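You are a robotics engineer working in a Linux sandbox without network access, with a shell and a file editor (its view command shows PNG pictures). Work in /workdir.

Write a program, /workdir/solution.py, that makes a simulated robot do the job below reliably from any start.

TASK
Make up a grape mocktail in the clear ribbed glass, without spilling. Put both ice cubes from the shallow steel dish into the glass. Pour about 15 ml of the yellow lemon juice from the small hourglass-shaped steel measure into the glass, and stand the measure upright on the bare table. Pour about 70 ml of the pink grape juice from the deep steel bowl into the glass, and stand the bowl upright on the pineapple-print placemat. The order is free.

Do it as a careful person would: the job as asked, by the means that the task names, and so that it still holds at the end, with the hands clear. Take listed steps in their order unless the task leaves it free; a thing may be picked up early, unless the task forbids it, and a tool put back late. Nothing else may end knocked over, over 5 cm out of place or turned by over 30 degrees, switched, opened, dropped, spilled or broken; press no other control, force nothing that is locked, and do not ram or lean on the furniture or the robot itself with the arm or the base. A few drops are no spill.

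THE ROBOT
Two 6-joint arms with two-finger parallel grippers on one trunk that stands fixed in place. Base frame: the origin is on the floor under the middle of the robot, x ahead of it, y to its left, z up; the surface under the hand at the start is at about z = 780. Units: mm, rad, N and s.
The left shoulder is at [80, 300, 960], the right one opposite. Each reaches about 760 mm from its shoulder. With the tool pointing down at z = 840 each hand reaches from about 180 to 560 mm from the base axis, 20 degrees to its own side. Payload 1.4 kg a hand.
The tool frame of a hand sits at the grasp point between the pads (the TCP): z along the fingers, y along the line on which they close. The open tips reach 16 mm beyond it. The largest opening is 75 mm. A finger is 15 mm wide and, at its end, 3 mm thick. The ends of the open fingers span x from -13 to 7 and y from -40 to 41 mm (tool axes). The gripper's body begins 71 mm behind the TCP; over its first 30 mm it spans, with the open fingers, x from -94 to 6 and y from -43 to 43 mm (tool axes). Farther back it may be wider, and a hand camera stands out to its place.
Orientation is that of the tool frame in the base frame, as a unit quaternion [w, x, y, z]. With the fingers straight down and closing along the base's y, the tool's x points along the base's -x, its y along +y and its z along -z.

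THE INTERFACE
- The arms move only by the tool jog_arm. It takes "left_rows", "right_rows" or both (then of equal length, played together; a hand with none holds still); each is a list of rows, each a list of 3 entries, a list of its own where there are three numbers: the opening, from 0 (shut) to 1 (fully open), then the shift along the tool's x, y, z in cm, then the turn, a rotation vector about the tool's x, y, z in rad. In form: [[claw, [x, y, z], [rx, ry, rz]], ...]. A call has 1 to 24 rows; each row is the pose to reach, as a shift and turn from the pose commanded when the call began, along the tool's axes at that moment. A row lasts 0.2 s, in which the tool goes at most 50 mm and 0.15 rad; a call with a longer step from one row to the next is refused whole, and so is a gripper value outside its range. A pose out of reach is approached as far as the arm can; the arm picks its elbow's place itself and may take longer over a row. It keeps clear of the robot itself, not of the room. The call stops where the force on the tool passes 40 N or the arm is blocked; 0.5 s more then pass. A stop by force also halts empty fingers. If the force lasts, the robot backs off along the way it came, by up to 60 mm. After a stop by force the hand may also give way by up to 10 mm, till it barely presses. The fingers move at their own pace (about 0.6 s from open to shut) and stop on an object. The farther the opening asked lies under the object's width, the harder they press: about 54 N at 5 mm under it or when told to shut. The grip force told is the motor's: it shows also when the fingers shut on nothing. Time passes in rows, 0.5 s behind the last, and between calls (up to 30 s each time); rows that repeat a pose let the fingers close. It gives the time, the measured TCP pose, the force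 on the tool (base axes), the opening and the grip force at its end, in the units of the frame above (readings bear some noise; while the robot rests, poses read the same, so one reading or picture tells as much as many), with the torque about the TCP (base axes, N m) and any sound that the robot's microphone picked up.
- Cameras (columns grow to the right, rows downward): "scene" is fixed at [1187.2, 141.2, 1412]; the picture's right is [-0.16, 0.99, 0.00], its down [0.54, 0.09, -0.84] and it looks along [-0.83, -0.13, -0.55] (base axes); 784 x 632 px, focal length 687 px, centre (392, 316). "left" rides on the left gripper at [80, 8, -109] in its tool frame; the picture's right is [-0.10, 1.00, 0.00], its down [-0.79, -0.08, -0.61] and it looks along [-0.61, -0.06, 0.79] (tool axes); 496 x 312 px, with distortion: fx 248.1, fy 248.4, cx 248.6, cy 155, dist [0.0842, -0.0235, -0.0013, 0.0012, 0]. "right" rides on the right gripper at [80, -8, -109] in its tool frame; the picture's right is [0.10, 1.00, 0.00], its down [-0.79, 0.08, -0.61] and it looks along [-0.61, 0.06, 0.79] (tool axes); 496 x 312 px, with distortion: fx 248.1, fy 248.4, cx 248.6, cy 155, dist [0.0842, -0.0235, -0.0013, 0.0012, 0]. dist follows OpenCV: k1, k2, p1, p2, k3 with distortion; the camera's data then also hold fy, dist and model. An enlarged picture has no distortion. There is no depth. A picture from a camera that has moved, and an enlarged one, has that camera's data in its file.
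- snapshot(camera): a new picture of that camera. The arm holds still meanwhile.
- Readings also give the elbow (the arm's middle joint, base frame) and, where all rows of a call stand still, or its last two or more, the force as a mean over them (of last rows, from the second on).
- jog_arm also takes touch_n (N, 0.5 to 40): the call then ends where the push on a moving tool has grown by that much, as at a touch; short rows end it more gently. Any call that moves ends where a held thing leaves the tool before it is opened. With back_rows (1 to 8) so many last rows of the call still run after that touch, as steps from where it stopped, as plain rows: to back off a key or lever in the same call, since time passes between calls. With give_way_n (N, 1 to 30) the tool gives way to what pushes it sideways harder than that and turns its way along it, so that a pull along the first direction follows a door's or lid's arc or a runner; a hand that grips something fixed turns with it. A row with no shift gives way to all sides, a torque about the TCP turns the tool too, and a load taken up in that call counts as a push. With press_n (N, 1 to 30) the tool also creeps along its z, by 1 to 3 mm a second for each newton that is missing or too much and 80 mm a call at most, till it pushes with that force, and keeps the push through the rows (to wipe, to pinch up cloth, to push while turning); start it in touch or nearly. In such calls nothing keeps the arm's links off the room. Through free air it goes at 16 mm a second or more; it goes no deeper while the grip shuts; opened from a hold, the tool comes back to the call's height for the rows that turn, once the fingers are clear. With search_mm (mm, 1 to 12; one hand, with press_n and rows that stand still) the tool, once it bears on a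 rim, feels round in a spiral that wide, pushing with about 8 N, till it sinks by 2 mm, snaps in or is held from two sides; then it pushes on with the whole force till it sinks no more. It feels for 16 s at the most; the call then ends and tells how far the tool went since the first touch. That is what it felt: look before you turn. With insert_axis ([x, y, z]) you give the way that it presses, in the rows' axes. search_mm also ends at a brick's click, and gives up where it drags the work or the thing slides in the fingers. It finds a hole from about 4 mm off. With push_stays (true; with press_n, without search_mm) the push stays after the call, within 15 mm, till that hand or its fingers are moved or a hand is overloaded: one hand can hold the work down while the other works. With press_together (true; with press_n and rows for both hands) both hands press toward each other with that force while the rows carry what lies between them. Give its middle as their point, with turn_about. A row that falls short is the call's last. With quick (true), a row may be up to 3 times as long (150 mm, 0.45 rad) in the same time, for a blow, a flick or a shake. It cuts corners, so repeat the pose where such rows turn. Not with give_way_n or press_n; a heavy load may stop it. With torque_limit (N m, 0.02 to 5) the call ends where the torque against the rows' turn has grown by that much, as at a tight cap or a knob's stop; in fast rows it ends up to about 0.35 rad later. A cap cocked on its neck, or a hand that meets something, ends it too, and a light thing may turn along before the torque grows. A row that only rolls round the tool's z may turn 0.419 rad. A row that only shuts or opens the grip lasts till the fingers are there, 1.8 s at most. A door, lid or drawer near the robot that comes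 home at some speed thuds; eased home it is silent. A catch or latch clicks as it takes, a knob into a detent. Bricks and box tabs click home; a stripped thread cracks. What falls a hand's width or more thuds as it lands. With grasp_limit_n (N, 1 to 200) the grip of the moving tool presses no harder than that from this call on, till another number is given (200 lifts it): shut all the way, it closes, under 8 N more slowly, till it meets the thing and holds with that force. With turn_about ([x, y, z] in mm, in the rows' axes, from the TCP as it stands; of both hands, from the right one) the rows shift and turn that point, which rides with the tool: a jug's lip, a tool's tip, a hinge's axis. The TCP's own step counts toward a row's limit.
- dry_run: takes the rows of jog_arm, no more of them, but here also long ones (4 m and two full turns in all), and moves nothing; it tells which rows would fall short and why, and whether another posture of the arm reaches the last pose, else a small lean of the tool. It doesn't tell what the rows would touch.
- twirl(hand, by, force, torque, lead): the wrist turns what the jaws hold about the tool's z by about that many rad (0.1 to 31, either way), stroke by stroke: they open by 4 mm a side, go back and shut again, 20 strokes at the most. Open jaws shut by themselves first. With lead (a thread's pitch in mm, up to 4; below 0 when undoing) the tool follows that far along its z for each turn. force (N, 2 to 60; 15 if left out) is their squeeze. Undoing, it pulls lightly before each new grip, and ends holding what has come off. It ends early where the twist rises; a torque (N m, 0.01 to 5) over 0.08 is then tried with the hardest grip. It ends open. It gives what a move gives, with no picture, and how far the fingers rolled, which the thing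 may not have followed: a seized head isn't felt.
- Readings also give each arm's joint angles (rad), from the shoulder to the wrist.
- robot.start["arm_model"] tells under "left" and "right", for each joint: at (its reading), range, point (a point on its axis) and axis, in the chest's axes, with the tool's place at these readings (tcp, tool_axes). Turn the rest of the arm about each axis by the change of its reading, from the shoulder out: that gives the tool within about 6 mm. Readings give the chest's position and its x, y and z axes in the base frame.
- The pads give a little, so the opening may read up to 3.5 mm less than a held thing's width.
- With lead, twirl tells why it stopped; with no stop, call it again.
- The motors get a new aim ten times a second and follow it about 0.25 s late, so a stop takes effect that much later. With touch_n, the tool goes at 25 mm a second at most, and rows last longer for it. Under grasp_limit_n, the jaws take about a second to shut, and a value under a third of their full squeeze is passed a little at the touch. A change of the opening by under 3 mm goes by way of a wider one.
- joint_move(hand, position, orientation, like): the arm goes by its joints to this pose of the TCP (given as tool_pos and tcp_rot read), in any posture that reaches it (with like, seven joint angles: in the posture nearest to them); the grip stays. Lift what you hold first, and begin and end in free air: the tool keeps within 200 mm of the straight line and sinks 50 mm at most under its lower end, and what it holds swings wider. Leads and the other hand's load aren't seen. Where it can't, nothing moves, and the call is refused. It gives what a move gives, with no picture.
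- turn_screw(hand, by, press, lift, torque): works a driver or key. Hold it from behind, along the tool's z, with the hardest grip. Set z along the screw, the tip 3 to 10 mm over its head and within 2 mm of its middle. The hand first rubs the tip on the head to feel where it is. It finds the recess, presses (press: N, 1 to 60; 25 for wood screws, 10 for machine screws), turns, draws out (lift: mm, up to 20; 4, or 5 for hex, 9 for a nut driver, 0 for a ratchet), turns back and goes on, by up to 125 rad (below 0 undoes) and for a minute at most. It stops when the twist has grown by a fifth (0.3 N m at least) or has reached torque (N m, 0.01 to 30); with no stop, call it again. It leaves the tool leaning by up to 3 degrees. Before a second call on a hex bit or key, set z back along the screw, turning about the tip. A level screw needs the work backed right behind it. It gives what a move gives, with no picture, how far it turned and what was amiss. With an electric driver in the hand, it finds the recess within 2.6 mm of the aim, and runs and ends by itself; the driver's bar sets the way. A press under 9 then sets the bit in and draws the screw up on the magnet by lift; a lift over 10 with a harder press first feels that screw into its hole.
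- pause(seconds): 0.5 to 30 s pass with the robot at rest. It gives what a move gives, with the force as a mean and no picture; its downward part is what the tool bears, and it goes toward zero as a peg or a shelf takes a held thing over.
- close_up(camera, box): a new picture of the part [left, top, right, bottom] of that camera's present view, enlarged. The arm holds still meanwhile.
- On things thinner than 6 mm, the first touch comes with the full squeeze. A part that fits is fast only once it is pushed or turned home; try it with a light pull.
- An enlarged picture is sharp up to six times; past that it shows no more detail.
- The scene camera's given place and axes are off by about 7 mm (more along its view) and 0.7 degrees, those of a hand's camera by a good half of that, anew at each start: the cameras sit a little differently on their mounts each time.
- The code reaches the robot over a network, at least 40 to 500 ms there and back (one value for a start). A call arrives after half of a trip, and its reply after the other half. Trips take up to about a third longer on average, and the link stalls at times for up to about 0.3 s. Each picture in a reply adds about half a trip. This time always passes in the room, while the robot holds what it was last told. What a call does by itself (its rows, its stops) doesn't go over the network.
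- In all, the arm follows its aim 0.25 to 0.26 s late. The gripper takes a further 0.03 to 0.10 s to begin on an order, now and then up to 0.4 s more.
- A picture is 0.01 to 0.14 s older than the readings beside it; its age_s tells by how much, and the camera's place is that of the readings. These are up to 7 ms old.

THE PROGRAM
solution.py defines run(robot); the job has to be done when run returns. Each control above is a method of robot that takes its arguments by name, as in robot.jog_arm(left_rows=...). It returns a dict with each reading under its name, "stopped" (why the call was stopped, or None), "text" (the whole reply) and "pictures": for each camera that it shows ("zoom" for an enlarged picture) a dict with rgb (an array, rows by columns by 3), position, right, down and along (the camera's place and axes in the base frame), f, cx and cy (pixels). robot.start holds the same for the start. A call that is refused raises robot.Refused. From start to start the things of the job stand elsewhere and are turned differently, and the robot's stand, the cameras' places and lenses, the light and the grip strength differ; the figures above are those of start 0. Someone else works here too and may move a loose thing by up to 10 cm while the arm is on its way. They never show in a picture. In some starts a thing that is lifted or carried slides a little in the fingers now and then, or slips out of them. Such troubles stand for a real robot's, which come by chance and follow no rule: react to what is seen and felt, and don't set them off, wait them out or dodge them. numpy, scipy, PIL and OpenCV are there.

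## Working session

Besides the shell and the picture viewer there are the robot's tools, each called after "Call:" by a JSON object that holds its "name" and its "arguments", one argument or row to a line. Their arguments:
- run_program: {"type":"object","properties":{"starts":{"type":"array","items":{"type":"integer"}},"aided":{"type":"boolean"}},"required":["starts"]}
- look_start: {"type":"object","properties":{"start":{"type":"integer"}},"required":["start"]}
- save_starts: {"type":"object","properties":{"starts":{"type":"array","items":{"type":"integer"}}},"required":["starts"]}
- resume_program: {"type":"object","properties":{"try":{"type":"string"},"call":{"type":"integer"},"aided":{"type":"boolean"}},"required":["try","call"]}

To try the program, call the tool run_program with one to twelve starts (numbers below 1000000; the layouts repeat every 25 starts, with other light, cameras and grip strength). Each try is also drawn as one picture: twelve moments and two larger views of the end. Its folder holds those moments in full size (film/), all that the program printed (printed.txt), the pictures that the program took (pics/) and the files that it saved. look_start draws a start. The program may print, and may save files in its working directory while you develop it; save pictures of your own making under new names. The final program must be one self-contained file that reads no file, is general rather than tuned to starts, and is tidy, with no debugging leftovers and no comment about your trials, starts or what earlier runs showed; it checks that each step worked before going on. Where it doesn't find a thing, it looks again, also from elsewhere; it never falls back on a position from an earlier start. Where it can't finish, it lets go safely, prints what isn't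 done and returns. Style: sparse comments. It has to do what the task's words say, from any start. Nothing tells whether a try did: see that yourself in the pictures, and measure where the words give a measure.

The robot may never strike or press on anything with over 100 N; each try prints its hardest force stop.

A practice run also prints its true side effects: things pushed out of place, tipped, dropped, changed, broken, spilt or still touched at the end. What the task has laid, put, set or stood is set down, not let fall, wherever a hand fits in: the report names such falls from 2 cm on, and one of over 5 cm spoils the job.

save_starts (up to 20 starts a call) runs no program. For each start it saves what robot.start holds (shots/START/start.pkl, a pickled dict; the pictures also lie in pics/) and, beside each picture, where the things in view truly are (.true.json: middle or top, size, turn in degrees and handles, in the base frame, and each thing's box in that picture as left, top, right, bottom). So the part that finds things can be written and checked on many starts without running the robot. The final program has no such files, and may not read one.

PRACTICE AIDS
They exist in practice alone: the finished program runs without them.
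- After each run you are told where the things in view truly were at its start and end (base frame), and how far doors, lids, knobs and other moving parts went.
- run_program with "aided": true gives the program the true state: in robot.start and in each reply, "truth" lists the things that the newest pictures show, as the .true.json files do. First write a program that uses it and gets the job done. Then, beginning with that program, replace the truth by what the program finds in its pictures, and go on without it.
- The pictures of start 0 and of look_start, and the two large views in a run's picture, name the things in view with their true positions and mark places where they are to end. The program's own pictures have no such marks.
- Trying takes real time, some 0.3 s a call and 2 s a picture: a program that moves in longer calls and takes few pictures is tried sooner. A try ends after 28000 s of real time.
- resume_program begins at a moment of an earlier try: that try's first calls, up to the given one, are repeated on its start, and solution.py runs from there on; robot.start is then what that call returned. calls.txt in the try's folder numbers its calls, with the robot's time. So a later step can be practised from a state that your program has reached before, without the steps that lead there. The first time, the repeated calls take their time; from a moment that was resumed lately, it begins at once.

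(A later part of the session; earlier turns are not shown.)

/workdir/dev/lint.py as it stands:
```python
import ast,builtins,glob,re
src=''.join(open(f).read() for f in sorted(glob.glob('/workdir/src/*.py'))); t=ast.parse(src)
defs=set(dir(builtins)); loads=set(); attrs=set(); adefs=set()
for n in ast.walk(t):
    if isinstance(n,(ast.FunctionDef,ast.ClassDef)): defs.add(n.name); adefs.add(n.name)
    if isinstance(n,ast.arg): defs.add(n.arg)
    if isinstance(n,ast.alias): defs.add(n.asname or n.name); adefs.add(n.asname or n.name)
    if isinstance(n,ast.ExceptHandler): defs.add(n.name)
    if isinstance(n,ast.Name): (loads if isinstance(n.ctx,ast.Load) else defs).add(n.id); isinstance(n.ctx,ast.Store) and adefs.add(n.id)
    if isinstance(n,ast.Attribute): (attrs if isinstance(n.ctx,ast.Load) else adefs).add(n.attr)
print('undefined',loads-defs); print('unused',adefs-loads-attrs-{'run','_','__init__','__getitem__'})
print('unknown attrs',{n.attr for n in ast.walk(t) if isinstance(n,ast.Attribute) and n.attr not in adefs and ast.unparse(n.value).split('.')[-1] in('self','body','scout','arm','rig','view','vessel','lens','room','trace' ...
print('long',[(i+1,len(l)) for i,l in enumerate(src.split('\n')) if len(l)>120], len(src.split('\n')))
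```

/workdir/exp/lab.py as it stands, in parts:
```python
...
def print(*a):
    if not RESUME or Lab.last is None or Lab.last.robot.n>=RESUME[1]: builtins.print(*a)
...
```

```bash
cd /workdir && cat src/20_view.py src/30_find.py
```

```text
# Pictures

FAR = 1e4


class View:
    """A picture, placed in the table's frame by the rig."""

    def __init__(self, picture, rig, camera, reading=None, q=None):
        self.rig, self.camera, self.q = rig, camera, q
        self.rgb = np.asarray(picture['rgb'], np.float32)
        self.size = np.array(self.rgb.shape[1::-1])
        self.focal = np.array([picture['f'], picture.get('fy', picture['f'])])
        self.centre = np.array([picture['cx'], picture['cy']]) - .5
        self.dist = np.asarray(picture.get('dist', np.zeros(5)), float)
        self.read = shift(picture['position'])
        u, _, v = np.linalg.svd(np.column_stack([picture[k] for k in ('right', 'down', 'along')]))
        self.read[:3, :3] = u @ v
        self.free = np.full(self.size[::-1], FAR, np.float32)
        self.edge_maps = {}
        if q is not None:
            self.read = inverse(chain(camera, reading)[0]) @ self.read

    def pose(self, wobble=0.0):
        if self.q is None:
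            return self.read @ small_move(self.rig['scene'])
        return self.rig.tool(self.camera, self.q + wobble) @ self.read @ small_move(self.rig[self.camera + 'mount'])

    def project(self, points, pose=None):
        p = place(inverse(self.pose() if pose is None else pose), points)
        x, y = np.moveaxis(p[..., :2] / np.maximum(p[..., 2:], 1e-3), -1, 0).clip(-9, 9)
        k1, k2, p1, p2 = self.dist[:4]
        r = np.minimum(x * x + y * y, 2)
        grow = 1 + k1 * r + k2 * r * r
        return self.centre + self.focal * np.stack([x * grow + 2 * p1 * x * y + p2 * (r + 2 * x * x),
                                                    y * grow + 2 * p2 * x * y + p1 * (r + 2 * y * y)], -1)

    def rays(self, pixels):
        flat = ((np.asarray(pixels, float) - self.centre) / self.focal).reshape(-1, 1, 2)
        xy = cv2.undistortPoints(flat, np.eye(3), self.dist).reshape(np.shape(pixels))
        return np.concatenate([xy, np.ones_like(xy[..., :1])], -1)

    def on_level(self, rays, z):
        T = self.pose()
        d = rays @ T[:3, :3].T
        return origin(T) + d * ((z - T[2, 3]) / np.minimum(d[..., 2:], -1e-3))

    def cover(self, bodies):
        """Notes how far each pixel sees before it meets one of some convex bodies, each given as points."""
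        pose = self.pose()
        ahead = (points[(points - origin(pose)) @ pose[:3, 2] > 15] for points in bodies)
        self.free[:] = FAR
        for distance, points in sorted(((norm(p.mean(0) - origin(pose)), p) for p in ahead if len(p) > 2),
                                       key=lambda body: -body[0]):
            cv2.fillConvexPoly(self.free, cv2.convexHull(np.int32(self.project(points, pose))), distance)
        self.free = cv2.erode(self.free, np.ones((5, 5), np.uint8))
        return self

    def shows(self, pixels, border=2, distance=FAR):
        at = np.int32(np.clip(pixels, 0, self.size - 1))
        inside = ((pixels > border) & (pixels < self.size - 1 - border)).all(-1)
        return inside & (self.free[at[..., 1], at[..., 0]] >= distance)

    def sees(self, points):
        return self.shows(self.project(points), distance=norm(points - origin(self.pose())) + 5)

    def frame(self, points, most=4.5):
        """A box for an enlarged picture of the points."""
        pixels = self.project(points).clip(0, self.size)
        low, high = pixels.min(0), pixels.max(0)
        extent = self.size * np.clip(((high - low) / self.size).max(), 1 / most, 1)
        corner = np.clip((low + high - extent) / 2, 0, self.size - extent)
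        return [int(v) for v in (*corner, *(corner + extent))]

    def colours(self, pixels):
        return sample(self.rgb, pixels)

    def edges(self, width):
        """Edge strength against the local contrast, as a vector at twice the edge's angle, smeared to a width."""
        level = max(round(2 * np.log2(width)), -1)
        if not self.edge_maps:
            gy, gx = np.gradient(np.sqrt(blur(self.rgb, .8) + 10), axis=(0, 1))
            xx, yy, xy = (gx * gx).sum(-1), (gy * gy).sum(-1), (gx * gy).sum(-1)
            usual = .5 * (xx + yy) + blur(xx + yy, 3) + 4 * np.median(xx + yy) + 1e-3
            self.edge_maps[-1] = np.float32(np.dstack([xx - yy, 2 * xy]) / usual[..., None])
        if level not in self.edge_maps:
            self.edge_maps[level] = blur(self.edge_maps[-1], 2 ** (level / 2)) * (1 + 2 ** level) ** .4
        return self.edge_maps[level]

    def flatten(self, grid):
        pixels = self.project(grid)
        return self.colours(pixels), self.shows(pixels)


def sample(image, pixels):
    rows = np.float32(pixels).reshape(-1, *np.shape(pixels)[-2:])
    values = [cv2.remap(image, part, None, cv2.INTER_LINEAR, borderMode=cv2.BORDER_REPLICATE)
              for part in np.array_split(rows, len(rows) // 30000 + 1)]
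    return np.concatenate(values).reshape(np.shape(pixels)[:-1] + image.shape[2:])


def level_grid(middle, half, step):
    nx, ny = (np.ones(2) * half / step).astype(int)
    x, y = np.meshgrid(np.arange(-nx, nx + 1) * step, np.arange(-ny, ny + 1) * step)
    return np.dstack([x, y, 0 * x]) + middle


def blur(image, sigma):
    return cv2.GaussianBlur(np.float32(image), (0, 0), sigma)


def find_mat(view):
    """Pose of the bright rectangle with teal leaves; its x points away from the robot."""
    step, middle = 5.0, np.array([600.0, 0.0, MAT_TOP])
    image, seen = view.flatten(level_grid(middle, 1000, step))
    r, g, b = np.moveaxis(image, -1, 0)
    teal = seen & (g > 1.25 * r + 12) & (g > .9 * b) & (b > r + 10)
    if teal.sum() < 40:
        return None
    white = np.percentile(g[seen & (blur(teal, 4) > .05)], 75)
    bright = np.float32(np.where(teal, 1, np.clip((g / white - .55) * 5, -1, 1)) * seen)
    inner = tuple(int(v) + 1 for v in 2 * MAT_HALF / step)
    centre, best = (len(g) - 1) / 2, (0, None)
    for yaw in np.arange(-90, 90, 1.5):
        M = cv2.getRotationMatrix2D((centre, centre), yaw, 1)
        light, leaves = (cv2.warpAffine(np.float32(a), M, g.shape) for a in (bright, teal))

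        def total(a, grow):
            return cv2.boxFilter(a, -1, (inner[0] + grow, inner[1] + grow), normalize=False)

        score = 7 * total(light, 0) - 3 * total(light, 10) - 3 * total(light, -10) + 10 * total(leaves, 0)
        row, col = np.unravel_index(score.argmax(), score.shape)
        if score[row, col] > best[0]:
            best = score[row, col], shift(middle) @ turn(UP, yaw * DEG) @ shift(
                [(col - centre) * step, (row - centre) * step, 0])
    T = best[1]
    return T if T is None or T[:2, 0] @ T[:2, 3] > 0 else T @ turn(UP, np.pi)


def sight_mat_edges(view, reach):
    """Misses of the placemat's edges as seen, as a function of the rig."""
    rig, rays, normals = view.rig, [], []
    for normal in (X, Y, -X, -Y):
        along = np.cross(UP, normal)
        line = normal * (abs(normal[:2]) @ MAT_HALF) + between(-along, along, 30) * (abs(along[:2]) @ MAT_HALF - 12)
        pixels = view.project(place(rig.mat(), line[:, None] + between(-normal, normal, 61) * reach))
        green = view.colours(pixels)[..., 1]
        inside, outside = green[:, :8].mean(1), green[:, -8:].mean(1)
        level = (green - outside[:, None]) / np.maximum(inside - outside, 1)[:, None]
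        for i in np.flatnonzero(view.shows(pixels).all(1) & (inside > outside + 60)):
            k = max(np.argmax(level[i] < .62), 1)
            rays.append(view.rays(pixels[i, k - 1:k + 1].mean(0)))
            normals.append(normal[:2])
    rays, normals = np.reshape(rays, (-1, 3)), np.reshape(normals, (-1, 2))

    def misses():
        on_mat = place(inverse(rig.mat()), view.on_level(rays, MAT_TOP))[:, :2]
        return ((on_mat * normals).sum(1) - abs(normals) @ MAT_HALF) / (reach / 6)
    return misses


def print_pattern(image):
    smooth = blur(image, 1)
    tone = np.log(smooth + 25)
    pattern = np.dstack([tone[..., 0] - tone[..., 2], tone[..., 1] - tone[..., 0], smooth[..., 1] / 300])
    return pattern - blur(pattern, 7)


def peak(score):
    """Sub-pixel place (x, y) of a well-rounded maximum inside the array, else None."""
    i, j = np.unravel_index(score.argmax(), score.shape)
    s = score[i - 1:i + 2, j - 1:j + 2]
    if s.shape != (3, 3):
        return None
    mixed = (s[2, 2] + s[0, 0] - s[2, 0] - s[0, 2]) / 4
    curve = -np.array([[s[1, 2] + s[1, 0] - 2 * s[1, 1], mixed], [mixed, s[2, 1] + s[0, 1] - 2 * s[1, 1]]])
    weak, strong = np.linalg.eigvalsh(curve)
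    if weak <= .12 * strong:
        return None
    return np.array([j, i]) + np.linalg.solve(curve, [(s[1, 2] - s[1, 0]) / 2, (s[2, 1] - s[0, 1]) / 2])


def match_print(view, scene, pose, scale, half, reach, least):
    """Pairs of pixels, in a hand's view and in the scene view, that show the same spot of the placemat."""
    pixels = np.dstack(np.meshgrid(*[(np.arange(n // scale) + .5) * scale - .5 for n in view.size]))
    rays = view.rays(pixels) @ pose[:3, :3].T
    spots = origin(pose) + rays * (MAT_TOP - pose[2, 3]) / np.minimum(rays[..., 2:], -1e-3)
    in_scene = scene.project(spots)
    usable = (view.shows(pixels) & scene.shows(in_scene) & (rays[..., 2] < -.35)
              & (abs(place(inverse(view.rig.mat()), spots)[..., :2]) < MAT_HALF + 45).all(-1))
    usable = cv2.erode(np.uint8(usable), np.ones((2 * half + 1,) * 2, np.uint8), borderValue=0)
    expected = print_pattern(scene.colours(in_scene))
    actual = cv2.copyMakeBorder(print_pattern(view.colours(pixels)), *[reach] * 4, cv2.BORDER_REPLICATE)
    here, there, gap = [], [], 12 // scale
    for i, j in np.argwhere(usable[::gap, ::gap]) * gap:
        patch = expected[i - half:i + half + 1, j - half:j + half + 1]
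        if patch.std() < .02:
            continue
        score = cv2.matchTemplate(actual[i - half:i + half + 2 * reach + 1, j - half:j + half + 2 * reach + 1],
                                  patch, cv2.TM_CCOEFF_NORMED)
        at = peak(score) if score.max() > least else None
        if at is not None:
            here.append(pixels[i, j] + (at - reach) * scale)
            there.append(in_scene[i, j])
    return np.reshape(here, (-1, 2)), np.reshape(there, (-1, 2))


def sight_print(view, scene):
    """Misses between a hand's view and the scene view of the placemat's print; None if they don't match."""
    start = pose = view.pose()
    spread = np.array([12, 12, 12, 4 * DEG, 4 * DEG, 4 * DEG])
    x = np.zeros(6)
    for scale, half, reach, least in ((2, 11, 24, .55), (2, 9, 5, .65), (1, 12, 4, .75)):
        here, there = match_print(view, scene, pose, scale, half, reach, least)
        if len(here) < 10:
            return None
        rays = scene.rays(there)
        spots = scene.on_level(rays, MAT_TOP)

        def off(x):
            return np.r_[(view.project(spots, start @ small_move(x * spread)) - here).ravel(), x * scale / 2]

        for width in (reach * scale / 3, reach * scale / 10):
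            x = least_squares(off, x, loss='cauchy', f_scale=width, max_nfev=25).x
        pose = start @ small_move(x * spread)
    good = norm(view.project(spots, pose) - here) < .8
    if good.sum() < 20 or good.mean() < .6:
        return None
    here, rays, weight = here[good], rays[good], min(np.sqrt(120 / good.sum()), 2)
    return sighting(view, lambda: scene.on_level(rays, MAT_TOP), here, weight)


def sighting(view, spots, pixels, weight):
    """Misses of spots in a hand's view, less what the joints' wobble explains, as a function of the rig."""
    moved = view.project(spots(), view.pose(np.diag(WOBBLE))) - view.project(spots())
    _, sizes, ways = np.linalg.svd(moved.reshape(6, -1) * weight, full_matrices=False)

    def misses():
        off = (view.project(spots()) - pixels).ravel() * weight
        return off - (ways @ off * (1 - 1 / np.hypot(1, sizes))) @ ways
    return misses


# Finding things by their edges

def doubled(normals):
    """Unit normals as vectors at twice their angle, for which an edge's sign doesn't matter."""
    return np.stack([normals[..., 0] ** 2 - normals[..., 1] ** 2, 2 * normals[..., 0] * normals[..., 1]], -1)


def outline_spots(views, outlines, middle, half, step, count, allowed):
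    """The places on a level where the edges best fit one of the outlines (points, normals), and which one."""
    grid = level_grid(middle, half, step)
    field, cover = 0, 0
    for view in views:
        pixels = view.project(grid)
        edges = sample(view.edges(.5 * step * view.focal[0] / norm(middle - origin(view.pose()))), pixels)
        normals = heading(bearing(edges) / 2)[..., :2]
        normals = np.dstack([(np.gradient(pixels, axis=axis) * normals).sum(-1) for axis in (1, 0)])
        shown = view.shows(pixels)
        field, cover = field + doubled(unit(normals + 1e-9)) * (norm(edges) * shown)[..., None], cover + shown
    field = np.float32(field / np.sqrt(np.maximum(cover, 1))[..., None])
    scores = []
    for points, normals in outlines:
        reach = int(abs(points).max() / step) + 1
        kernel = np.zeros((2 * reach + 1, 2 * reach + 1, 2), np.float32)
        np.add.at(kernel, tuple(np.int32(np.round(points[:, 1::-1] / step) + reach).T), doubled(normals))
        scores.append(sum(cv2.filter2D(field[..., c], -1, kernel[..., c], borderType=cv2.BORDER_CONSTANT)
                          for c in (0, 1)))
    score = np.max(scores, 0) * allowed(grid)
    tops = np.argwhere((score == maximum_filter(score, reach + 1)) & (score > 0))
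    tops = sorted(map(tuple, tops), key=lambda top: -score[top])[:count]
    return [(grid[top], np.argmax([s[top] for s in scores])) for top in tops]


def cube_contour(eye):
    """Like Vessel.rim, from the middle of an ice cube's top; its creases count less than its outline."""
    first, a, b, along = combinations(np.arange(3), [-1, 1], [-1, 1], np.linspace(-.7, .7, 6))
    axes = np.eye(3)
    faces = a[:, None] * axes[(first + 1) % 3], b[:, None] * axes[(first + 2) % 3]
    points = (sum(faces) + along[:, None] * axes[first]) * (np.array([CUBE, CUBE, CUBE_HEIGHT]) / 2 - .6)
    points -= CUBE_HEIGHT / 2 * UP
    facing = sum(((eye - points) * face).sum(-1) > 0 for face in faces)
    return points, axes[first], np.take([0, 1, .3], facing) * norm(np.cross(unit(eye), axes[first]))


class Trace:
    """The edges that a view should show of a thing at or near a pose."""

    def __init__(self, view, contour, pose):
        self.view, self.camera, self.pose = view, view.pose(), pose
        eye = place(inverse(pose), origin(self.camera))
        self.points, ways, weights = contour(eye)
        self.weights = weights * view.sees(place(pose, self.points))
        self.normals = unit(np.cross(ways, self.points - eye)) @ pose[:3, :3].T
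        here, onward = view.project(place(pose, [self.points, self.points + ways / 10]))
        self.across, self.scale = -doubled(unit(onward - here + 1e-9)), view.focal[0] / norm(eye)

    def strength(self, poses, width):
        pixels = self.view.project(place(poses, self.points), self.camera)
        return (sample(self.view.edges(width * self.scale), pixels) * self.across).sum(-1)

    def support(self, width):
        return self.strength(self.pose, width) @ self.weights / max(self.weights.sum(), 14)


def climb(views, contour, poses, count, widths, crowd):
    """The parameters (each of spread 1) of the pose that fits best, by a search that narrows with the edges."""
    rng = np.random.default_rng(0)
    traces = [Trace(view, contour, poses(np.zeros(count))) for view in views]
    x = rng.normal(size=(4 * crowd, count)) * rng.uniform(.1, 1.3, (4 * crowd, 1))
    for width in widths:
        fit = sum(trace.strength(poses(x), width) @ trace.weights for trace in traces)
        best = x[np.argsort(.22 * (x * x).sum(1) - fit)[:crowd // 20]]
        a, b, c = best[rng.integers(0, len(best), (3, crowd))]
        x = np.vstack([best, a + (b - c) * rng.uniform(0, .8, (crowd, 1)) + rng.normal(size=a.shape) * width / 25])
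    return best[0]


def fit_standing(view, vessel, spot):
    """The rim's middle near a spot, and how well the view bears it out."""
    def poses(x):
        return shift(spot + x @ [4 * X, 4 * Y])

    pose = poses(climb([view], vessel.rim, poses, 2, np.geomspace(.8, .2, 4), 200))
    return origin(pose), Trace(view, vessel.rim, pose).support(.5)


def fit_slip(views, vessel, tool, grip):
    """The pose of a held vessel, which may have slid and swung between the fingers."""
    def poses(x):
        return tool @ small_move(x.clip(-3, 3) * [3.5, 2.5, 3.5, .03, .14, .03]) @ inverse(grip)

    return poses(climb(views, vessel.contour, poses, 6, np.geomspace(1.6, .3, 14), 1000))


def fit_slide(views, vessel, tool, grip):
    """Like fit_slip, for a vessel that may have slid as far as the fingertips and tilted there."""
    def poses(x):
        move = small_move(x.clip(-2.5, 2.5) * [7, 4, 7, .17, .17, .17])
        return tool @ shift(tips) @ move @ shift(sunk - tips) @ inverse(grip)

    fits, tips = [], 12 * UP
    for sunk in np.outer([8, 20, 32], -unit(grip[2, :3] * [1, 0, 1])):
        fits.append(poses(climb(views, vessel.contour, poses, 6, np.geomspace(3, .4, 24), 1500)))
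    return max(fits, key=lambda pose: sum(Trace(view, vessel.contour, pose).support(.6) for view in views))


def fit_finely(views, vessel, rough, side):
    """A held vessel's pose near a rough one; None if that is in doubt or rests on its own hand's view alone."""
    def poses(x):
        return rough @ shift(middle) @ small_move(x @ np.diag([1, 1, 1, .02, .02, 0])[:5]) @ shift(-middle)

    middle, traces = -vessel.height / 2 * UP, []
    for view in views:
        x = climb([view], vessel.contour, lambda x: poses(1.2 * x), 5, np.geomspace(.7, .1, 12), 400)
        trace = Trace(view, vessel.contour, poses(1.2 * x))
        if trace.support(.3) > .5:
            traces.append((trace, np.sqrt(trace.weights) * (trace.strength(trace.pose, .3) > .3)))
    if all(trace.view.camera == side for trace, _ in traces):
        return None

    # Each camera may be placed a little wrongly, but the shape in its picture holds all the same.
    def misses(x):
        return np.concatenate([x[:5] / 4, x[5:] / 1.5] + [
            ((place(poses(x[:5]) - trace.pose, trace.points) + off) * trace.normals).sum(1) * weights / .5
            for off, (trace, weights) in zip(x[5:].reshape(-1, 3), traces)])

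    fit = least_squares(misses, np.zeros(5 + 3 * len(traces)), loss='soft_l1')
    doubts = np.sqrt(np.diag(inverse(fit.jac.T @ fit.jac + 1e-6 * np.eye(len(fit.x)))))
    return poses(fit.x[:5]) if (doubts[:5] < [2.3, 2.3, 2.3, .7, .7]).all() else None


def shore_support(view, vessel, pose, depths):
    """How well the view shows the juice's edge somewhere between two depths under a vessel's rim."""
    return max(Trace(view, partial(vessel.shore, depth), pose).support(.4) for depth in np.arange(*depths, .5))


def rim_spots(views, vessel, middle, half, allowed, count=6):
    ring = vessel.ring(240)
    spots = outline_spots(views, [(ring, heading(bearing(ring)))], np.r_[middle[:2], vessel.top], half, 1.5, count,
                          allowed)
    return [spot for spot, _ in spots]


def holds_grapes(sightings):
    """Whether the inside of a dish is speckled and purple rather than smooth and grey."""
    speckle, green = [], []
    for view, at in sightings:
        image, seen = view.flatten(level_grid(np.r_[at[:2], TABLE + 18], 39, 1.5))
        tone = np.log(blur(image.mean(-1), 1) + 10)
        speckle += [*abs(tone - blur(tone, 5))[seen]]
        green += [*(2 * image[..., 1] / (image[..., 0] + image[..., 2] + 1))[seen]]
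    return bool(green) and np.median(speckle) - .1 > np.median(green) - .97


def looks_like_ice(view, pose):
    """Whether a supposed cube has a pale top, and edges on at least three sides."""
    trace = Trace(view, cube_contour, pose)
    sides = (trace.points @ heading(around(4)).T > CUBE / 2 - 1) * trace.weights[:, None]
    strengths = trace.strength(pose, .6) @ sides / np.maximum(sides.sum(0), 1)
    top, _ = view.flatten(level_grid(origin(pose), 8, 1))
    return np.sort(strengths)[1] > .35 and np.percentile(top.min(-1), 25) > 125


def find_cubes(view, middle, half, allowed, count=8):
    """Likely cubes whose tops are level with the middle, the likeliest first, as (support, pose)."""
    yaws = np.arange(9) * 10 * DEG
    side, along = combinations(around(4), np.linspace(-9, 9, 19))
    squares = [((CUBE / 2 - .6) * heading(side + yaw) + along[:, None] * heading(side + yaw + np.pi / 2),
                heading(side + yaw)) for yaw in yaws]
    found = []
    for spot, k in outline_spots([view], squares, middle, half, 1.0, count, allowed):
        def poses(x):
            return shift(spot + x[..., :2] @ [3 * X, 3 * Y]) @ turn(UP, yaws[k] + x[..., 2] * 8 * DEG)

        pose = poses(climb([view], cube_contour, poses, 3, np.geomspace(1.2, .4, 5), 120))
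        found.append((Trace(view, cube_contour, pose).support(.6), pose))
    found.sort(key=lambda cube: -cube[0])
    return [cube for i, cube in enumerate(found)
            if all(norm(origin(cube[1]) - origin(better[1])) > CUBE - 3 for better in found[:i])]
```

```bash
cd /workdir && cat src/40_plan.py src/60_body.py
```

```text
# Clearance

FINGER_Z = np.array([13, 5, -5, -17, -29, -41, -50, -58])
FINGER_BACK = np.array([-3, -9, -18, -29, -41, -55, -72, -94])
FINGER_THICK = np.array([3, 4.5, 6.5, 10, 14.5, 19.5, 24, 28])
FINGER_FRONT = 7.0
HIGH_ENOUGH = TABLE + 120
PLATFORM = np.array([[-80, -447, 700], [162, 447, 853]])


def hand_parts(opening):
    """Points on the two fingers and on the gripper's body, in the tool's frame."""
    fingers = [[(x, side * (opening / 2 + y), z) for z, back, thick in zip(FINGER_Z, FINGER_BACK, FINGER_THICK)
                for x, y in ((FINGER_FRONT, 0), (FINGER_FRONT, thick), (back, 0), (back, thick), (back / 2, thick))]
               for side in (-1, 1)]
    body = [(x, y, z) for z, half in ((-71, max(43, opening / 2 + 28)), (-95, 43))
            for x in np.linspace(-94, 8, 5) for y in np.linspace(-half, half, 5) if z > -80 or abs(y) == half]
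    return [np.array(part, float) for part in (*fingers, body)]


def arm_balls(rig, side, q):
    """Balls that cover an arm: the first 9 its inner part, the last 7 its hand (the last 2 the gripper)."""
    T, P, axes = chain(side, q + rig.error(side, q))
    base, shoulder, elbow, wrist, knuckle = (P[..., i, :] for i in range(5))
    balls = [(base - 80 * UP, 45), (shoulder - 10 * UP, 52)]
    balls += [(shoulder + t * (elbow - shoulder), 40) for t in (.2, .4, .6, .8)] + [(elbow, 62)]
    balls += [(elbow + t * (wrist - elbow), 42) for t in (.25, .45, .65, .85)] + [(wrist, 46)]
    balls += [(knuckle - d * axes[..., 4, :], 39) for d in (0, 35, 65)]
    balls += [(place(T, p), r) for p, r in (([-44, 0, -122], 36), ([-82, 0, -102], 20), ([20, 0, -129], 12),
                                            ([50, 0, -129], 12), ([86, 0, -127], 21), ([-44, 0, -72], 62),
                                            ([-8, 0, -14], 32))]
    return place(rig.stand(side), np.stack([p for p, _ in balls], -2)), np.array([r for _, r in balls], float)


def ball_gap(a, ra, b, rb):
    return (norm(a[..., :, None, :] - b[..., None, :, :]) - ra[:, None] - rb).min((-1, -2))


class Room:
    """What an arm has to stay clear of: its opening and load are given, and balls that cover the other arm."""

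    def __init__(self, rig, side, vessels, other, opening, load, floor=TABLE):
        self.rig, self.side, self.other, self.floor = rig, side, other, floor
        self.vessels = [v for v in vessels if v.at is not None]
        self.points = np.vstack([*hand_parts(opening), np.reshape(load, (-1, 3))])
        self.load = np.reshape(load, (-1, 3))[::3]

    def distance(self, p):
        beyond = np.maximum(PLATFORM[0] - p, p - PLATFORM[1])
        on_mat = place(inverse(self.rig.mat()), p)
        gaps = [p[..., 2] - self.floor, norm(beyond.clip(0)), norm(p[..., :2] - [-55, 0]) - 45,
                # Beside and behind the placemat stand other people's things.
                np.maximum(MAT_HALF[0] + 45 - on_mat[..., 0], on_mat[..., 2] - 480),
                np.maximum(np.maximum(MAT_HALF[1] + 110 - abs(on_mat[..., 1]), -MAT_HALF[0] - on_mat[..., 0]),
                           on_mat[..., 2] - 60)]
        return np.min(gaps + [v.distance(p) for v in self.vessels], 0)

    def gap(self, q):
        flat = np.reshape(q, (-1, 6))
        gaps = np.full(len(flat), -999.0)
        valid = np.flatnonzero(leeway(flat) > 0)
        for part in np.array_split(valid, len(valid) // 1000 + 1) if len(valid) else ():
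            T = self.rig.tool(self.side, flat[part])
            balls, radii = arm_balls(self.rig, self.side, flat[part])
            found = [self.distance(place(T, self.points)).min(-1),
                     (self.distance(balls[:, 6:-2]) - radii[6:-2]).min(-1),
                     ball_gap(balls[:, :9], radii[:9], balls[:, -7:], radii[-7:])]
            if len(self.load):
                load = place(T, self.load), np.full(len(self.load), 8.0)
                found.append(ball_gap(balls[:, :12], radii[:12], *load))
                balls, radii = np.concatenate([balls, load[0]], 1), np.r_[radii, load[1]]
            gaps[part] = np.min(found + [ball_gap(balls[:, 6:], radii[6:], *self.other) - 15], 0)
        return gaps.reshape(np.shape(q)[:-1])


# Planning

def densify(knots, step):
    parts = [between(a, b, int(np.max(abs(b - a) / step)) + 2)[1:] for a, b in zip(knots, knots[1:])]
    return np.vstack([knots[0]] + parts)


def route(room, a, b, joints=lambda s: s, step=.03, scatter=.45, wanted=30.0):
    """Joints along a clear way from state a to b; it may be as tight as its ends only near them."""
    rng = np.random.default_rng(0)
    ends = room.gap(joints(np.array([a, b])))
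    spare = min(.05, leeway(joints(np.array([a, b]))).min() - .01)
    ways = [[a, b]]
    for size in np.linspace(.15, 1.6, 240):
        along = np.sort(rng.uniform(0, 1, rng.integers(1, 3)))
        aside = rng.normal(size=len(a)) + .5 * rng.normal(size=(len(along), len(a)))
        ways.append([a, *(a + along[:, None] * (b - a) + aside * scatter * size), b])
    best = (-np.inf, None)
    for knots in ways:
        q = joints(densify(knots, step))
        if leeway(q).min() < spare or abs(np.diff(q, axis=0)).max() > .3:
            continue
        gone = np.r_[0, np.cumsum(abs(np.diff(q, axis=0)).max(1))] * 60
        need = np.minimum(np.minimum(ends[0] + gone, ends[1] + gone[-1] - gone) - 3, wanted)
        gap = room.gap(q)
        if (gap >= need).all():
            return q
        if (gap >= np.minimum(need, 10)).all() and (gap - need).min() > best[0]:
            best = (gap - need).min(), q
    return best[1]


def upright_route(room, start, end, grip):
    """Like route, for a hand whose vessel has to stay upright."""
    knuckle, base = place(grip, [-CRANK, 0, -HAND]), root(room.side)

    def state(q):
        V = room.rig.tool(room.side, q) @ inverse(grip)
        k = place(V, knuckle) - base
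        spin = level_turn(V)
        return np.r_[bearing(k), norm(k[:2]), k[2], spin - bearing(k), turn_of(turn(UP, -spin) @ V)]

    def joints(s):
        V = (shift(base + heading(s[:, 0]) * s[:, 1:2] + s[:, 2:3] * UP) @ turn(UP, s[:, 0] + s[:, 3])
             @ turn(s[:, 4:]) @ shift(-knuckle))
        return room.rig.joints(room.side, V @ grip)

    a, b = state(start), state(end)
    short = wrap(b[3] - a[3])
    for spin in (short, short - np.copysign(2 * np.pi, short)):
        b[3] = a[3] + spin
        q = route(room, a, b, joints, np.array([.025, 10, 10, .04, .03, .03, .03]),
                  np.array([.2, 60, 70, .3, 0, 0, 0]), 22.0)
        if q is not None:
            return q
    return None


def way_up(room, q):
    """Joints along a lift that takes the hand and its load above the vessels, as far as the arm can do that."""
    T = room.rig.tool(room.side, q)
    height = HIGH_ENOUGH + 20 - place(T, room.points)[:, 2].min()
    best = q[None]
    for pull in (0, .3, -.3, .8) * int(height > 5):
        path = room.rig.joints(room.side, shift(between(0 * UP, height * (UP - pull * heading(q[0])), 16)) @ T)
        good = (leeway(path) > min(.06, leeway(q) - .01)) & (room.gap(path) > min(room.gap(q) - 3, 8))
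        best = max(best, path[np.cumprod(good) > 0], key=len)
    return best


def merit(room, q, enough=15.0, least=4.0):
    """How comfortable each row of postures is, from 0 to about 1; negative where it won't do."""
    spare = leeway(q).min(-1)
    score = np.full(spare.shape, -1.0)
    valid = spare > .06
    if valid.any():
        gap = room.gap(q[valid]).min(-1)
        score[valid] = np.where(gap > least, np.minimum(np.minimum(gap / enough, np.sqrt(spare[valid] / .4)), 1)
                                + .1 * np.minimum(spare[valid], .8) + np.minimum(gap, 40) / 400, -1)
    return score


def travel(a, b):
    return np.nan_to_num(abs(a - b).max(-1))


def ranking(merits, costs):
    order = np.argsort(costs - merits)
    return order[merits[order] > 0]


def viewpoints(room, lens, targets, lowest=38 * DEG, count=4000):
    """Clear postures whose camera has a target in the free part of its picture, and the camera's poses."""
    rng = np.random.default_rng(0)

    def some(low, high):
        return rng.uniform(low, high, count)

    target = targets[rng.integers(0, len(targets), count)]
    cameras = (shift(target) @ turn(UP, some(0, 2 * np.pi)) @ turn(Y, np.pi / 2 + some(lowest, 87 * DEG))
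               @ shift(np.outer(some(240, 440), -UP)) @ turn(UP, some(0, 2 * np.pi))
               @ turn(X, some(-23 * DEG, -17 * DEG)) @ turn(Y, some(-25 * DEG, 25 * DEG)))
    q = room.rig.joints(room.side, cameras @ inverse(lens.read))
    good = (leeway(q) > .12) & (q[:, 2] > STEADY_ELBOW)
    good[good] = room.gap(q[good]) > 35
    q, cameras, target = q[good], cameras[good], target[good]
    sight = np.swapaxes(between(target, origin(cameras), 12), 0, 1), np.linspace(45, 0, 12)
    balls, radii = arm_balls(room.rig, room.side, q)
    good = np.minimum(ball_gap(*sight, balls[:, :12], radii[:12]), ball_gap(*sight, *room.other) + 45) > 0
    return q[good], cameras[good]


def pour_poses(vessel, glass, direction, spin, tilt, clear=8.0):
    """The vessel tilted toward a direction, its lip over the glass and its wall just clear of the rim."""
    inset = np.interp(tilt, *vessel.insets)
    depth = np.linspace(0, vessel.height, 180)
    wall = place(turn(Y, tilt), np.outer(vessel.girth(depth) - vessel.radius, X) - np.outer(depth, UP))
    outside = np.maximum(-wall[..., 0] - inset[..., None], 0)
    height = (np.sqrt(np.maximum(clear ** 2 - outside ** 2, 0)) - wall[..., 2] - 30 * (outside - clear).clip(0)).max(-1)
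    lip = (inset - glass.radius)[..., None] * X + height[..., None] * UP
    return (shift(glass.at) @ turn(UP, direction) @ shift(lip) @ turn(Y, tilt) @ shift(-vessel.radius * X)
            @ turn(UP, spin))


def cube_grips(count=3000):
    """Tool poses in the frame of a cube (in the middle of its top), and how awkward each one is."""
    rng = np.random.default_rng(0)
    x = rng.uniform(-1, 1, (count, 4)) * rng.uniform(0, 1, (count, 1)) ** .5
    slant = rng.uniform(0, 60 * DEG, count)
    grips = (turn(UP, rng.integers(0, 4, count) * np.pi / 2 + x[:, 0] * 18 * DEG) @ shift(-8 * UP)
             @ turn(X, x[:, 1] * 15 * DEG) @ shift(np.outer(x[:, 2], 5 * X) + np.outer(x[:, 3], 2 * Y))
             @ slanted(slant) @ shift([-2, 0, -8]))
    return grips, .12 * (x * x).sum(1) + .3 * (slant - 15 * DEG) ** 2


# The robot as a whole

BALL = unit(np.array([p for p in zip(*combinations(*[[-1.0, 0.0, 1.0]] * 3)) if any(p)]))
FOLDED = np.array([[-.5, 1.9, 1.2, 0, 0], [-.6, 2.3, .9, 0, 0], [0, 1.7, 1, 0, 0]])


class Body:
    """Both arms and the three cameras. The arm that is at work stays where it is while the other one looks."""

    def __init__(self, robot, vessels):
        self.robot, self.vessels, self.rig = robot, vessels, Rig()
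        self.arms = {side: Arm(robot, self.rig, side) for side in SIDES}
        self.lenses = {camera: View(robot.start['pictures'][camera], self.rig, camera, *self.posture(camera))
                       for camera in ('scene', *SIDES)}
        self.at_work, self.overview = None, []

    def posture(self, camera):
        return (self.arms[camera].q, self.arms[camera].actual()) if camera in SIDES else ()

    def other(self, arm):
        return next(a for a in self.arms.values() if a is not arm)

    def room(self, arm, without=None, **details):
        other = self.other(arm)
        balls, radii = arm_balls(self.rig, other.side, other.q)
        cargo = place(other.tool(), other.cargo[::3])
        return Room(self.rig, arm.side, [v for v in self.vessels if v is not without],
                    (np.vstack([balls, cargo]), np.r_[radii, np.full(len(cargo), 20.0)]),
                    **dict({'opening': max(arm.claw, arm.opening), 'load': arm.cargo}, **details))

    def way(self, arm, q, grip=None):
        """A route to a posture, over the top of everything on the table if that can be done."""
        for floor in (HIGH_ENOUGH - 15, TABLE):
            room = self.room(arm, floor=floor)
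            path = route(room, arm.goal, q) if grip is None else upright_route(room, arm.goal, q, grip)
            if path is not None:
                return path
        return None

    def go(self, arm, q):
        self.rise(arm)
        path = self.way(arm, q)
        if path is not None:
            arm.follow(path)
        return path is not None

    def rise(self, arm):
        path = way_up(self.room(arm), arm.goal)
        if len(path) > 1:
            arm.follow(path, CARRY)

    def sight_gaps(self, arm, q, spots, load=()):
        """By how much an arm in each posture clears the scene camera's line of sight to each spot."""
        sight = between(np.array(spots), origin(self.lenses['scene'].pose()), 40).swapaxes(0, 1)
        balls, radii = arm_balls(self.rig, arm.side, q)
        load = place(self.rig.tool(arm.side, q), np.reshape(load, (-1, 3)))
        return ball_gap(sight[:, None], np.zeros(40), np.hstack([balls, load]), np.r_[radii, [18] * load.shape[1]])

    def park(self, arm):
        """Folds an arm up where it hides the least from the scene camera."""
        yaw, shape = combinations(np.linspace(-.2, 1.2, 8), np.arange(len(FOLDED)))
        q = np.c_[yaw * SIDES[arm.side], FOLDED[shape]]
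        if abs(q - arm.goal).max(1).min() < .01:
            return
        spots = [v.at for v in self.vessels if v.at is not None] + [origin(self.rig.mat())]
        hiding = (70 - self.sight_gaps(arm, q, spots)).clip(0, 100).sum(0)
        cost = hiding + 20 * abs(yaw - .6) + 5 * (120 - self.room(arm, floor=0).gap(q)).clip(0)
        if not any(self.go(arm, choice) for choice in q[np.argsort(cost)[:4]]):
            raise Trouble(f'the {arm.side} arm finds no clear way')

    def masked(self, view, with_cargo):
        """Marks in a view where the robot and its load are in the way."""
        bodies = []
        for arm in self.arms.values():
            centres, radii = arm_balls(self.rig, arm.side, arm.q)
            balls = centres[:, None] + radii[:, None, None] * BALL
            bodies += [*balls[:12]] if arm.side == view.camera else [*balls[:-5], np.vstack(balls[-5:-2])]
            *fingers, gripper = (place(arm.tool(), part) for part in hand_parts(arm.opening))
            bodies += [finger[i:i + 10] for finger in fingers for i in range(0, len(finger) - 5, 5)]
            bodies += [np.vstack([gripper] + [finger[-5:] for finger in fingers])]
            bodies += [(place(arm.tool(), arm.cargo) + origin(view.pose())) / 2] * with_cargo
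        return view.cover(bodies)

    def lens(self, camera, with_cargo=True):
        """What a camera would see now, without a new picture."""
        if camera in SIDES:
            self.lenses[camera].q = self.arms[camera].actual()
        return self.masked(self.lenses[camera], with_cargo)

    def shoot(self, camera, points=None, with_cargo=True):
        if points is None:
            picture = self.robot.snapshot(camera=camera)['pictures'][camera]
        else:
            picture = self.robot.close_up(camera=camera, box=self.lens(camera).frame(points))['pictures']['zoom']
        return self.masked(View(picture, self.rig, camera, *self.posture(camera)), with_cargo)

    def looks(self, points, margin, moves=2, lowest=20 * DEG, held=False):
        """Batches of close-ups of the points: by the cameras as they stand, then by a free hand from elsewhere."""
        def take(cameras):
            views = []
            for camera in cameras:
                lens = self.lens(camera, not held)
                ray = origin(lens.pose()) - middle
                if (lens.sees(points).mean() > .4 and unit(ray)[2] > np.sin(lowest)
                        and (camera == 'scene' or norm(ray) < 600)):
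                    views.append(self.shoot(camera, (points[:, None] + margin * BALL).reshape(-1, 3), not held))
                    tried.append(unit(ray))
            return views

        middle, tried = points.mean(0), []
        free = sorted((a for a in self.arms.values() if a is not self.at_work),
                      key=lambda a: norm(root(a.side) - middle))
        yield take(['scene'] + [a.side for a in self.arms.values() if a not in free])
        yield take([a.side for a in free])
        for _ in range(moves):
            arm = next((a for a in free if self.look_from_elsewhere(a, points, tried, lowest, held)), None)
            if arm is None:
                return
            tried.append(unit(origin(self.lens(arm.side).pose()) - middle))
            yield take([arm.side])

    def look_from_elsewhere(self, arm, points, tried, lowest, held):
        """Moves a free hand to where its camera sees the points, from another direction than those tried."""
        if self.at_work is None:
            self.park(self.other(arm))
        arm.claw = 75
        middle, lens, room = points.mean(0), self.lens(arm.side), self.room(arm, floor=HIGH_ENOUGH)
        q, cameras = viewpoints(room, lens, middle[None], np.clip(lowest + 12 * DEG, 15 * DEG, 68 * DEG))
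        lens.cover(place(arm.tool(), part) for part in hand_parts(75))
        some = points[::len(points) // 12 + 1]
        sight = some[:, None] + np.geomspace(.15, 1, 16)[:, None] * (origin(cameras)[:, None] - some)[:, :, None]
        other = self.other(arm)
        clear = ball_gap(sight, np.zeros(16), *arm_balls(self.rig, other.side, other.q) if held else room.other) > 3
        seen = (clear & lens.shows(lens.project(some, cameras), 8)).mean(1)
        worth = 4 * seen - .4 * travel(q, arm.goal)
        for direction in tried:
            worth += 3 * np.minimum(norm(unit(origin(cameras) - middle) - direction), .5 if lowest > 0 else 1)
        return any(self.go(arm, q[i]) for i in ranking(seen - .4, -worth)[:3])

    def calibrate(self):
        """Ties both arms to the scene camera through the placemat's print."""
        rig = self.rig
        rig.x[:], self.overview = 0, []
        for arm in self.arms.values():
            arm.line(shift(max(TABLE + 190 - origin(arm.tool())[2], 0) * UP) @ arm.tool(), FREE)
        for _ in range(2):
            mat = find_mat(self.shoot('scene'))
            rig.mat_guess = shift([650, 0, MAT_TOP]) if mat is None else mat
            for arm in self.arms.values():
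                self.park(arm)
        if mat is None:
            raise Trouble('the placemat is not to be seen')
        corners = np.c_[np.array([[1, 1], [1, -1], [-1, 1], [-1, -1]]) * (MAT_HALF + 25), np.zeros(4)]
        scene = self.shoot('scene', place(rig.mat(), corners))
        for reach in (20, 8, 5):
            sights = [sight_mat_edges(scene, reach)]
            rig.adjust(sights)
        for arm in self.arms.values():
            sights += self.calibrate_arm(arm, scene, sights)
            self.park(arm)

    def calibrate_arm(self, arm, scene, sights, wanted=7):
        rig, lens = self.rig, self.lens(arm.side)
        spots = place(rig.mat(), level_grid(0, MAT_HALF - 15, 32).reshape(-1, 3))
        spots = spots[scene.shows(scene.project(spots))]
        q, cameras = viewpoints(self.room(arm, floor=HIGH_ENOUGH), lens, spots, 32 * DEG, 10000)
        offsets = spots - origin(cameras)[:, None]
        filled = (lens.shows(lens.project(spots, cameras), 12) * -offsets[..., 2] / norm(offsets) ** 3).sum(1)
        tried, found = [], []
        while len(q) and len(found) < wanted and len(tried) < wanted + 5:
            rich = filled >= min(np.percentile(filled, 35 if found else 70), 2e-4 if found else 3e-4)
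            novelty = np.min([norm((q - earlier) * [1, 1, .7, 1.3, 1.6, .7]) for earlier in tried or [q.mean(0)]], 0)
            tried.append(q[np.argmax(9 * rich + novelty - .3 * abs(q - arm.goal).max(1))])
            if not self.go(arm, tried[-1]):
                continue
            self.overview.append(self.shoot(arm.side))
            sight = sight_print(self.overview[-1], scene)
            if sight is not None:
                found.append(sight)
                rig.adjust(sights + found)
            while len(found) > 2 and not rig.explains(found):
                found = min((found[:i] + found[i + 1:] for i in range(len(found))),
                            key=lambda rest: rig.adjust(sights + rest))
                rig.adjust(sights + found)
        if len(found) < 3:
            raise Trouble(f'the {arm.side} camera does not recognise the placemat')
        return found
```

```bash
cd /workdir && cat src/*.py > solution.py && python dev/lint.py; python -c "import solution; print('ok')"; wc solution.py; cat dev/ends2.py
```

```text
undefined set()
unused set()
unknown attrs set()
long [] 1779
ok
 1778 10070 82396 solution.py
from common import *
import re
ims=[]
for run in sys.argv[1:]:
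    s=int(run.split('start')[1]); L=layout(s%25)
    im=cv2.imread(sorted(glob.glob(f'/workdir/runs/{run}/film/*.png'))[-1]); k=400/632; x0=(640-784*k)/2
    c=loadpic(sorted(glob.glob(f'/workdir/runs/{run}/pics/*scene.png'))[0][:-4]); v=View(c,Rig(),'scene')
    u=v.project(np.r_[L['glass'],800])*k+[x0,0]
    m=cv2.resize(cv2.getRectSubPix(im,(110,110),tuple(u)),(260,260),interpolation=cv2.INTER_CUBIC); cv2.putText(m,run,(5,15),0,.5,(0,255,255),1); ims.append(m)
sheet(ims,6,'/workdir/view/a.png',260,260)
```

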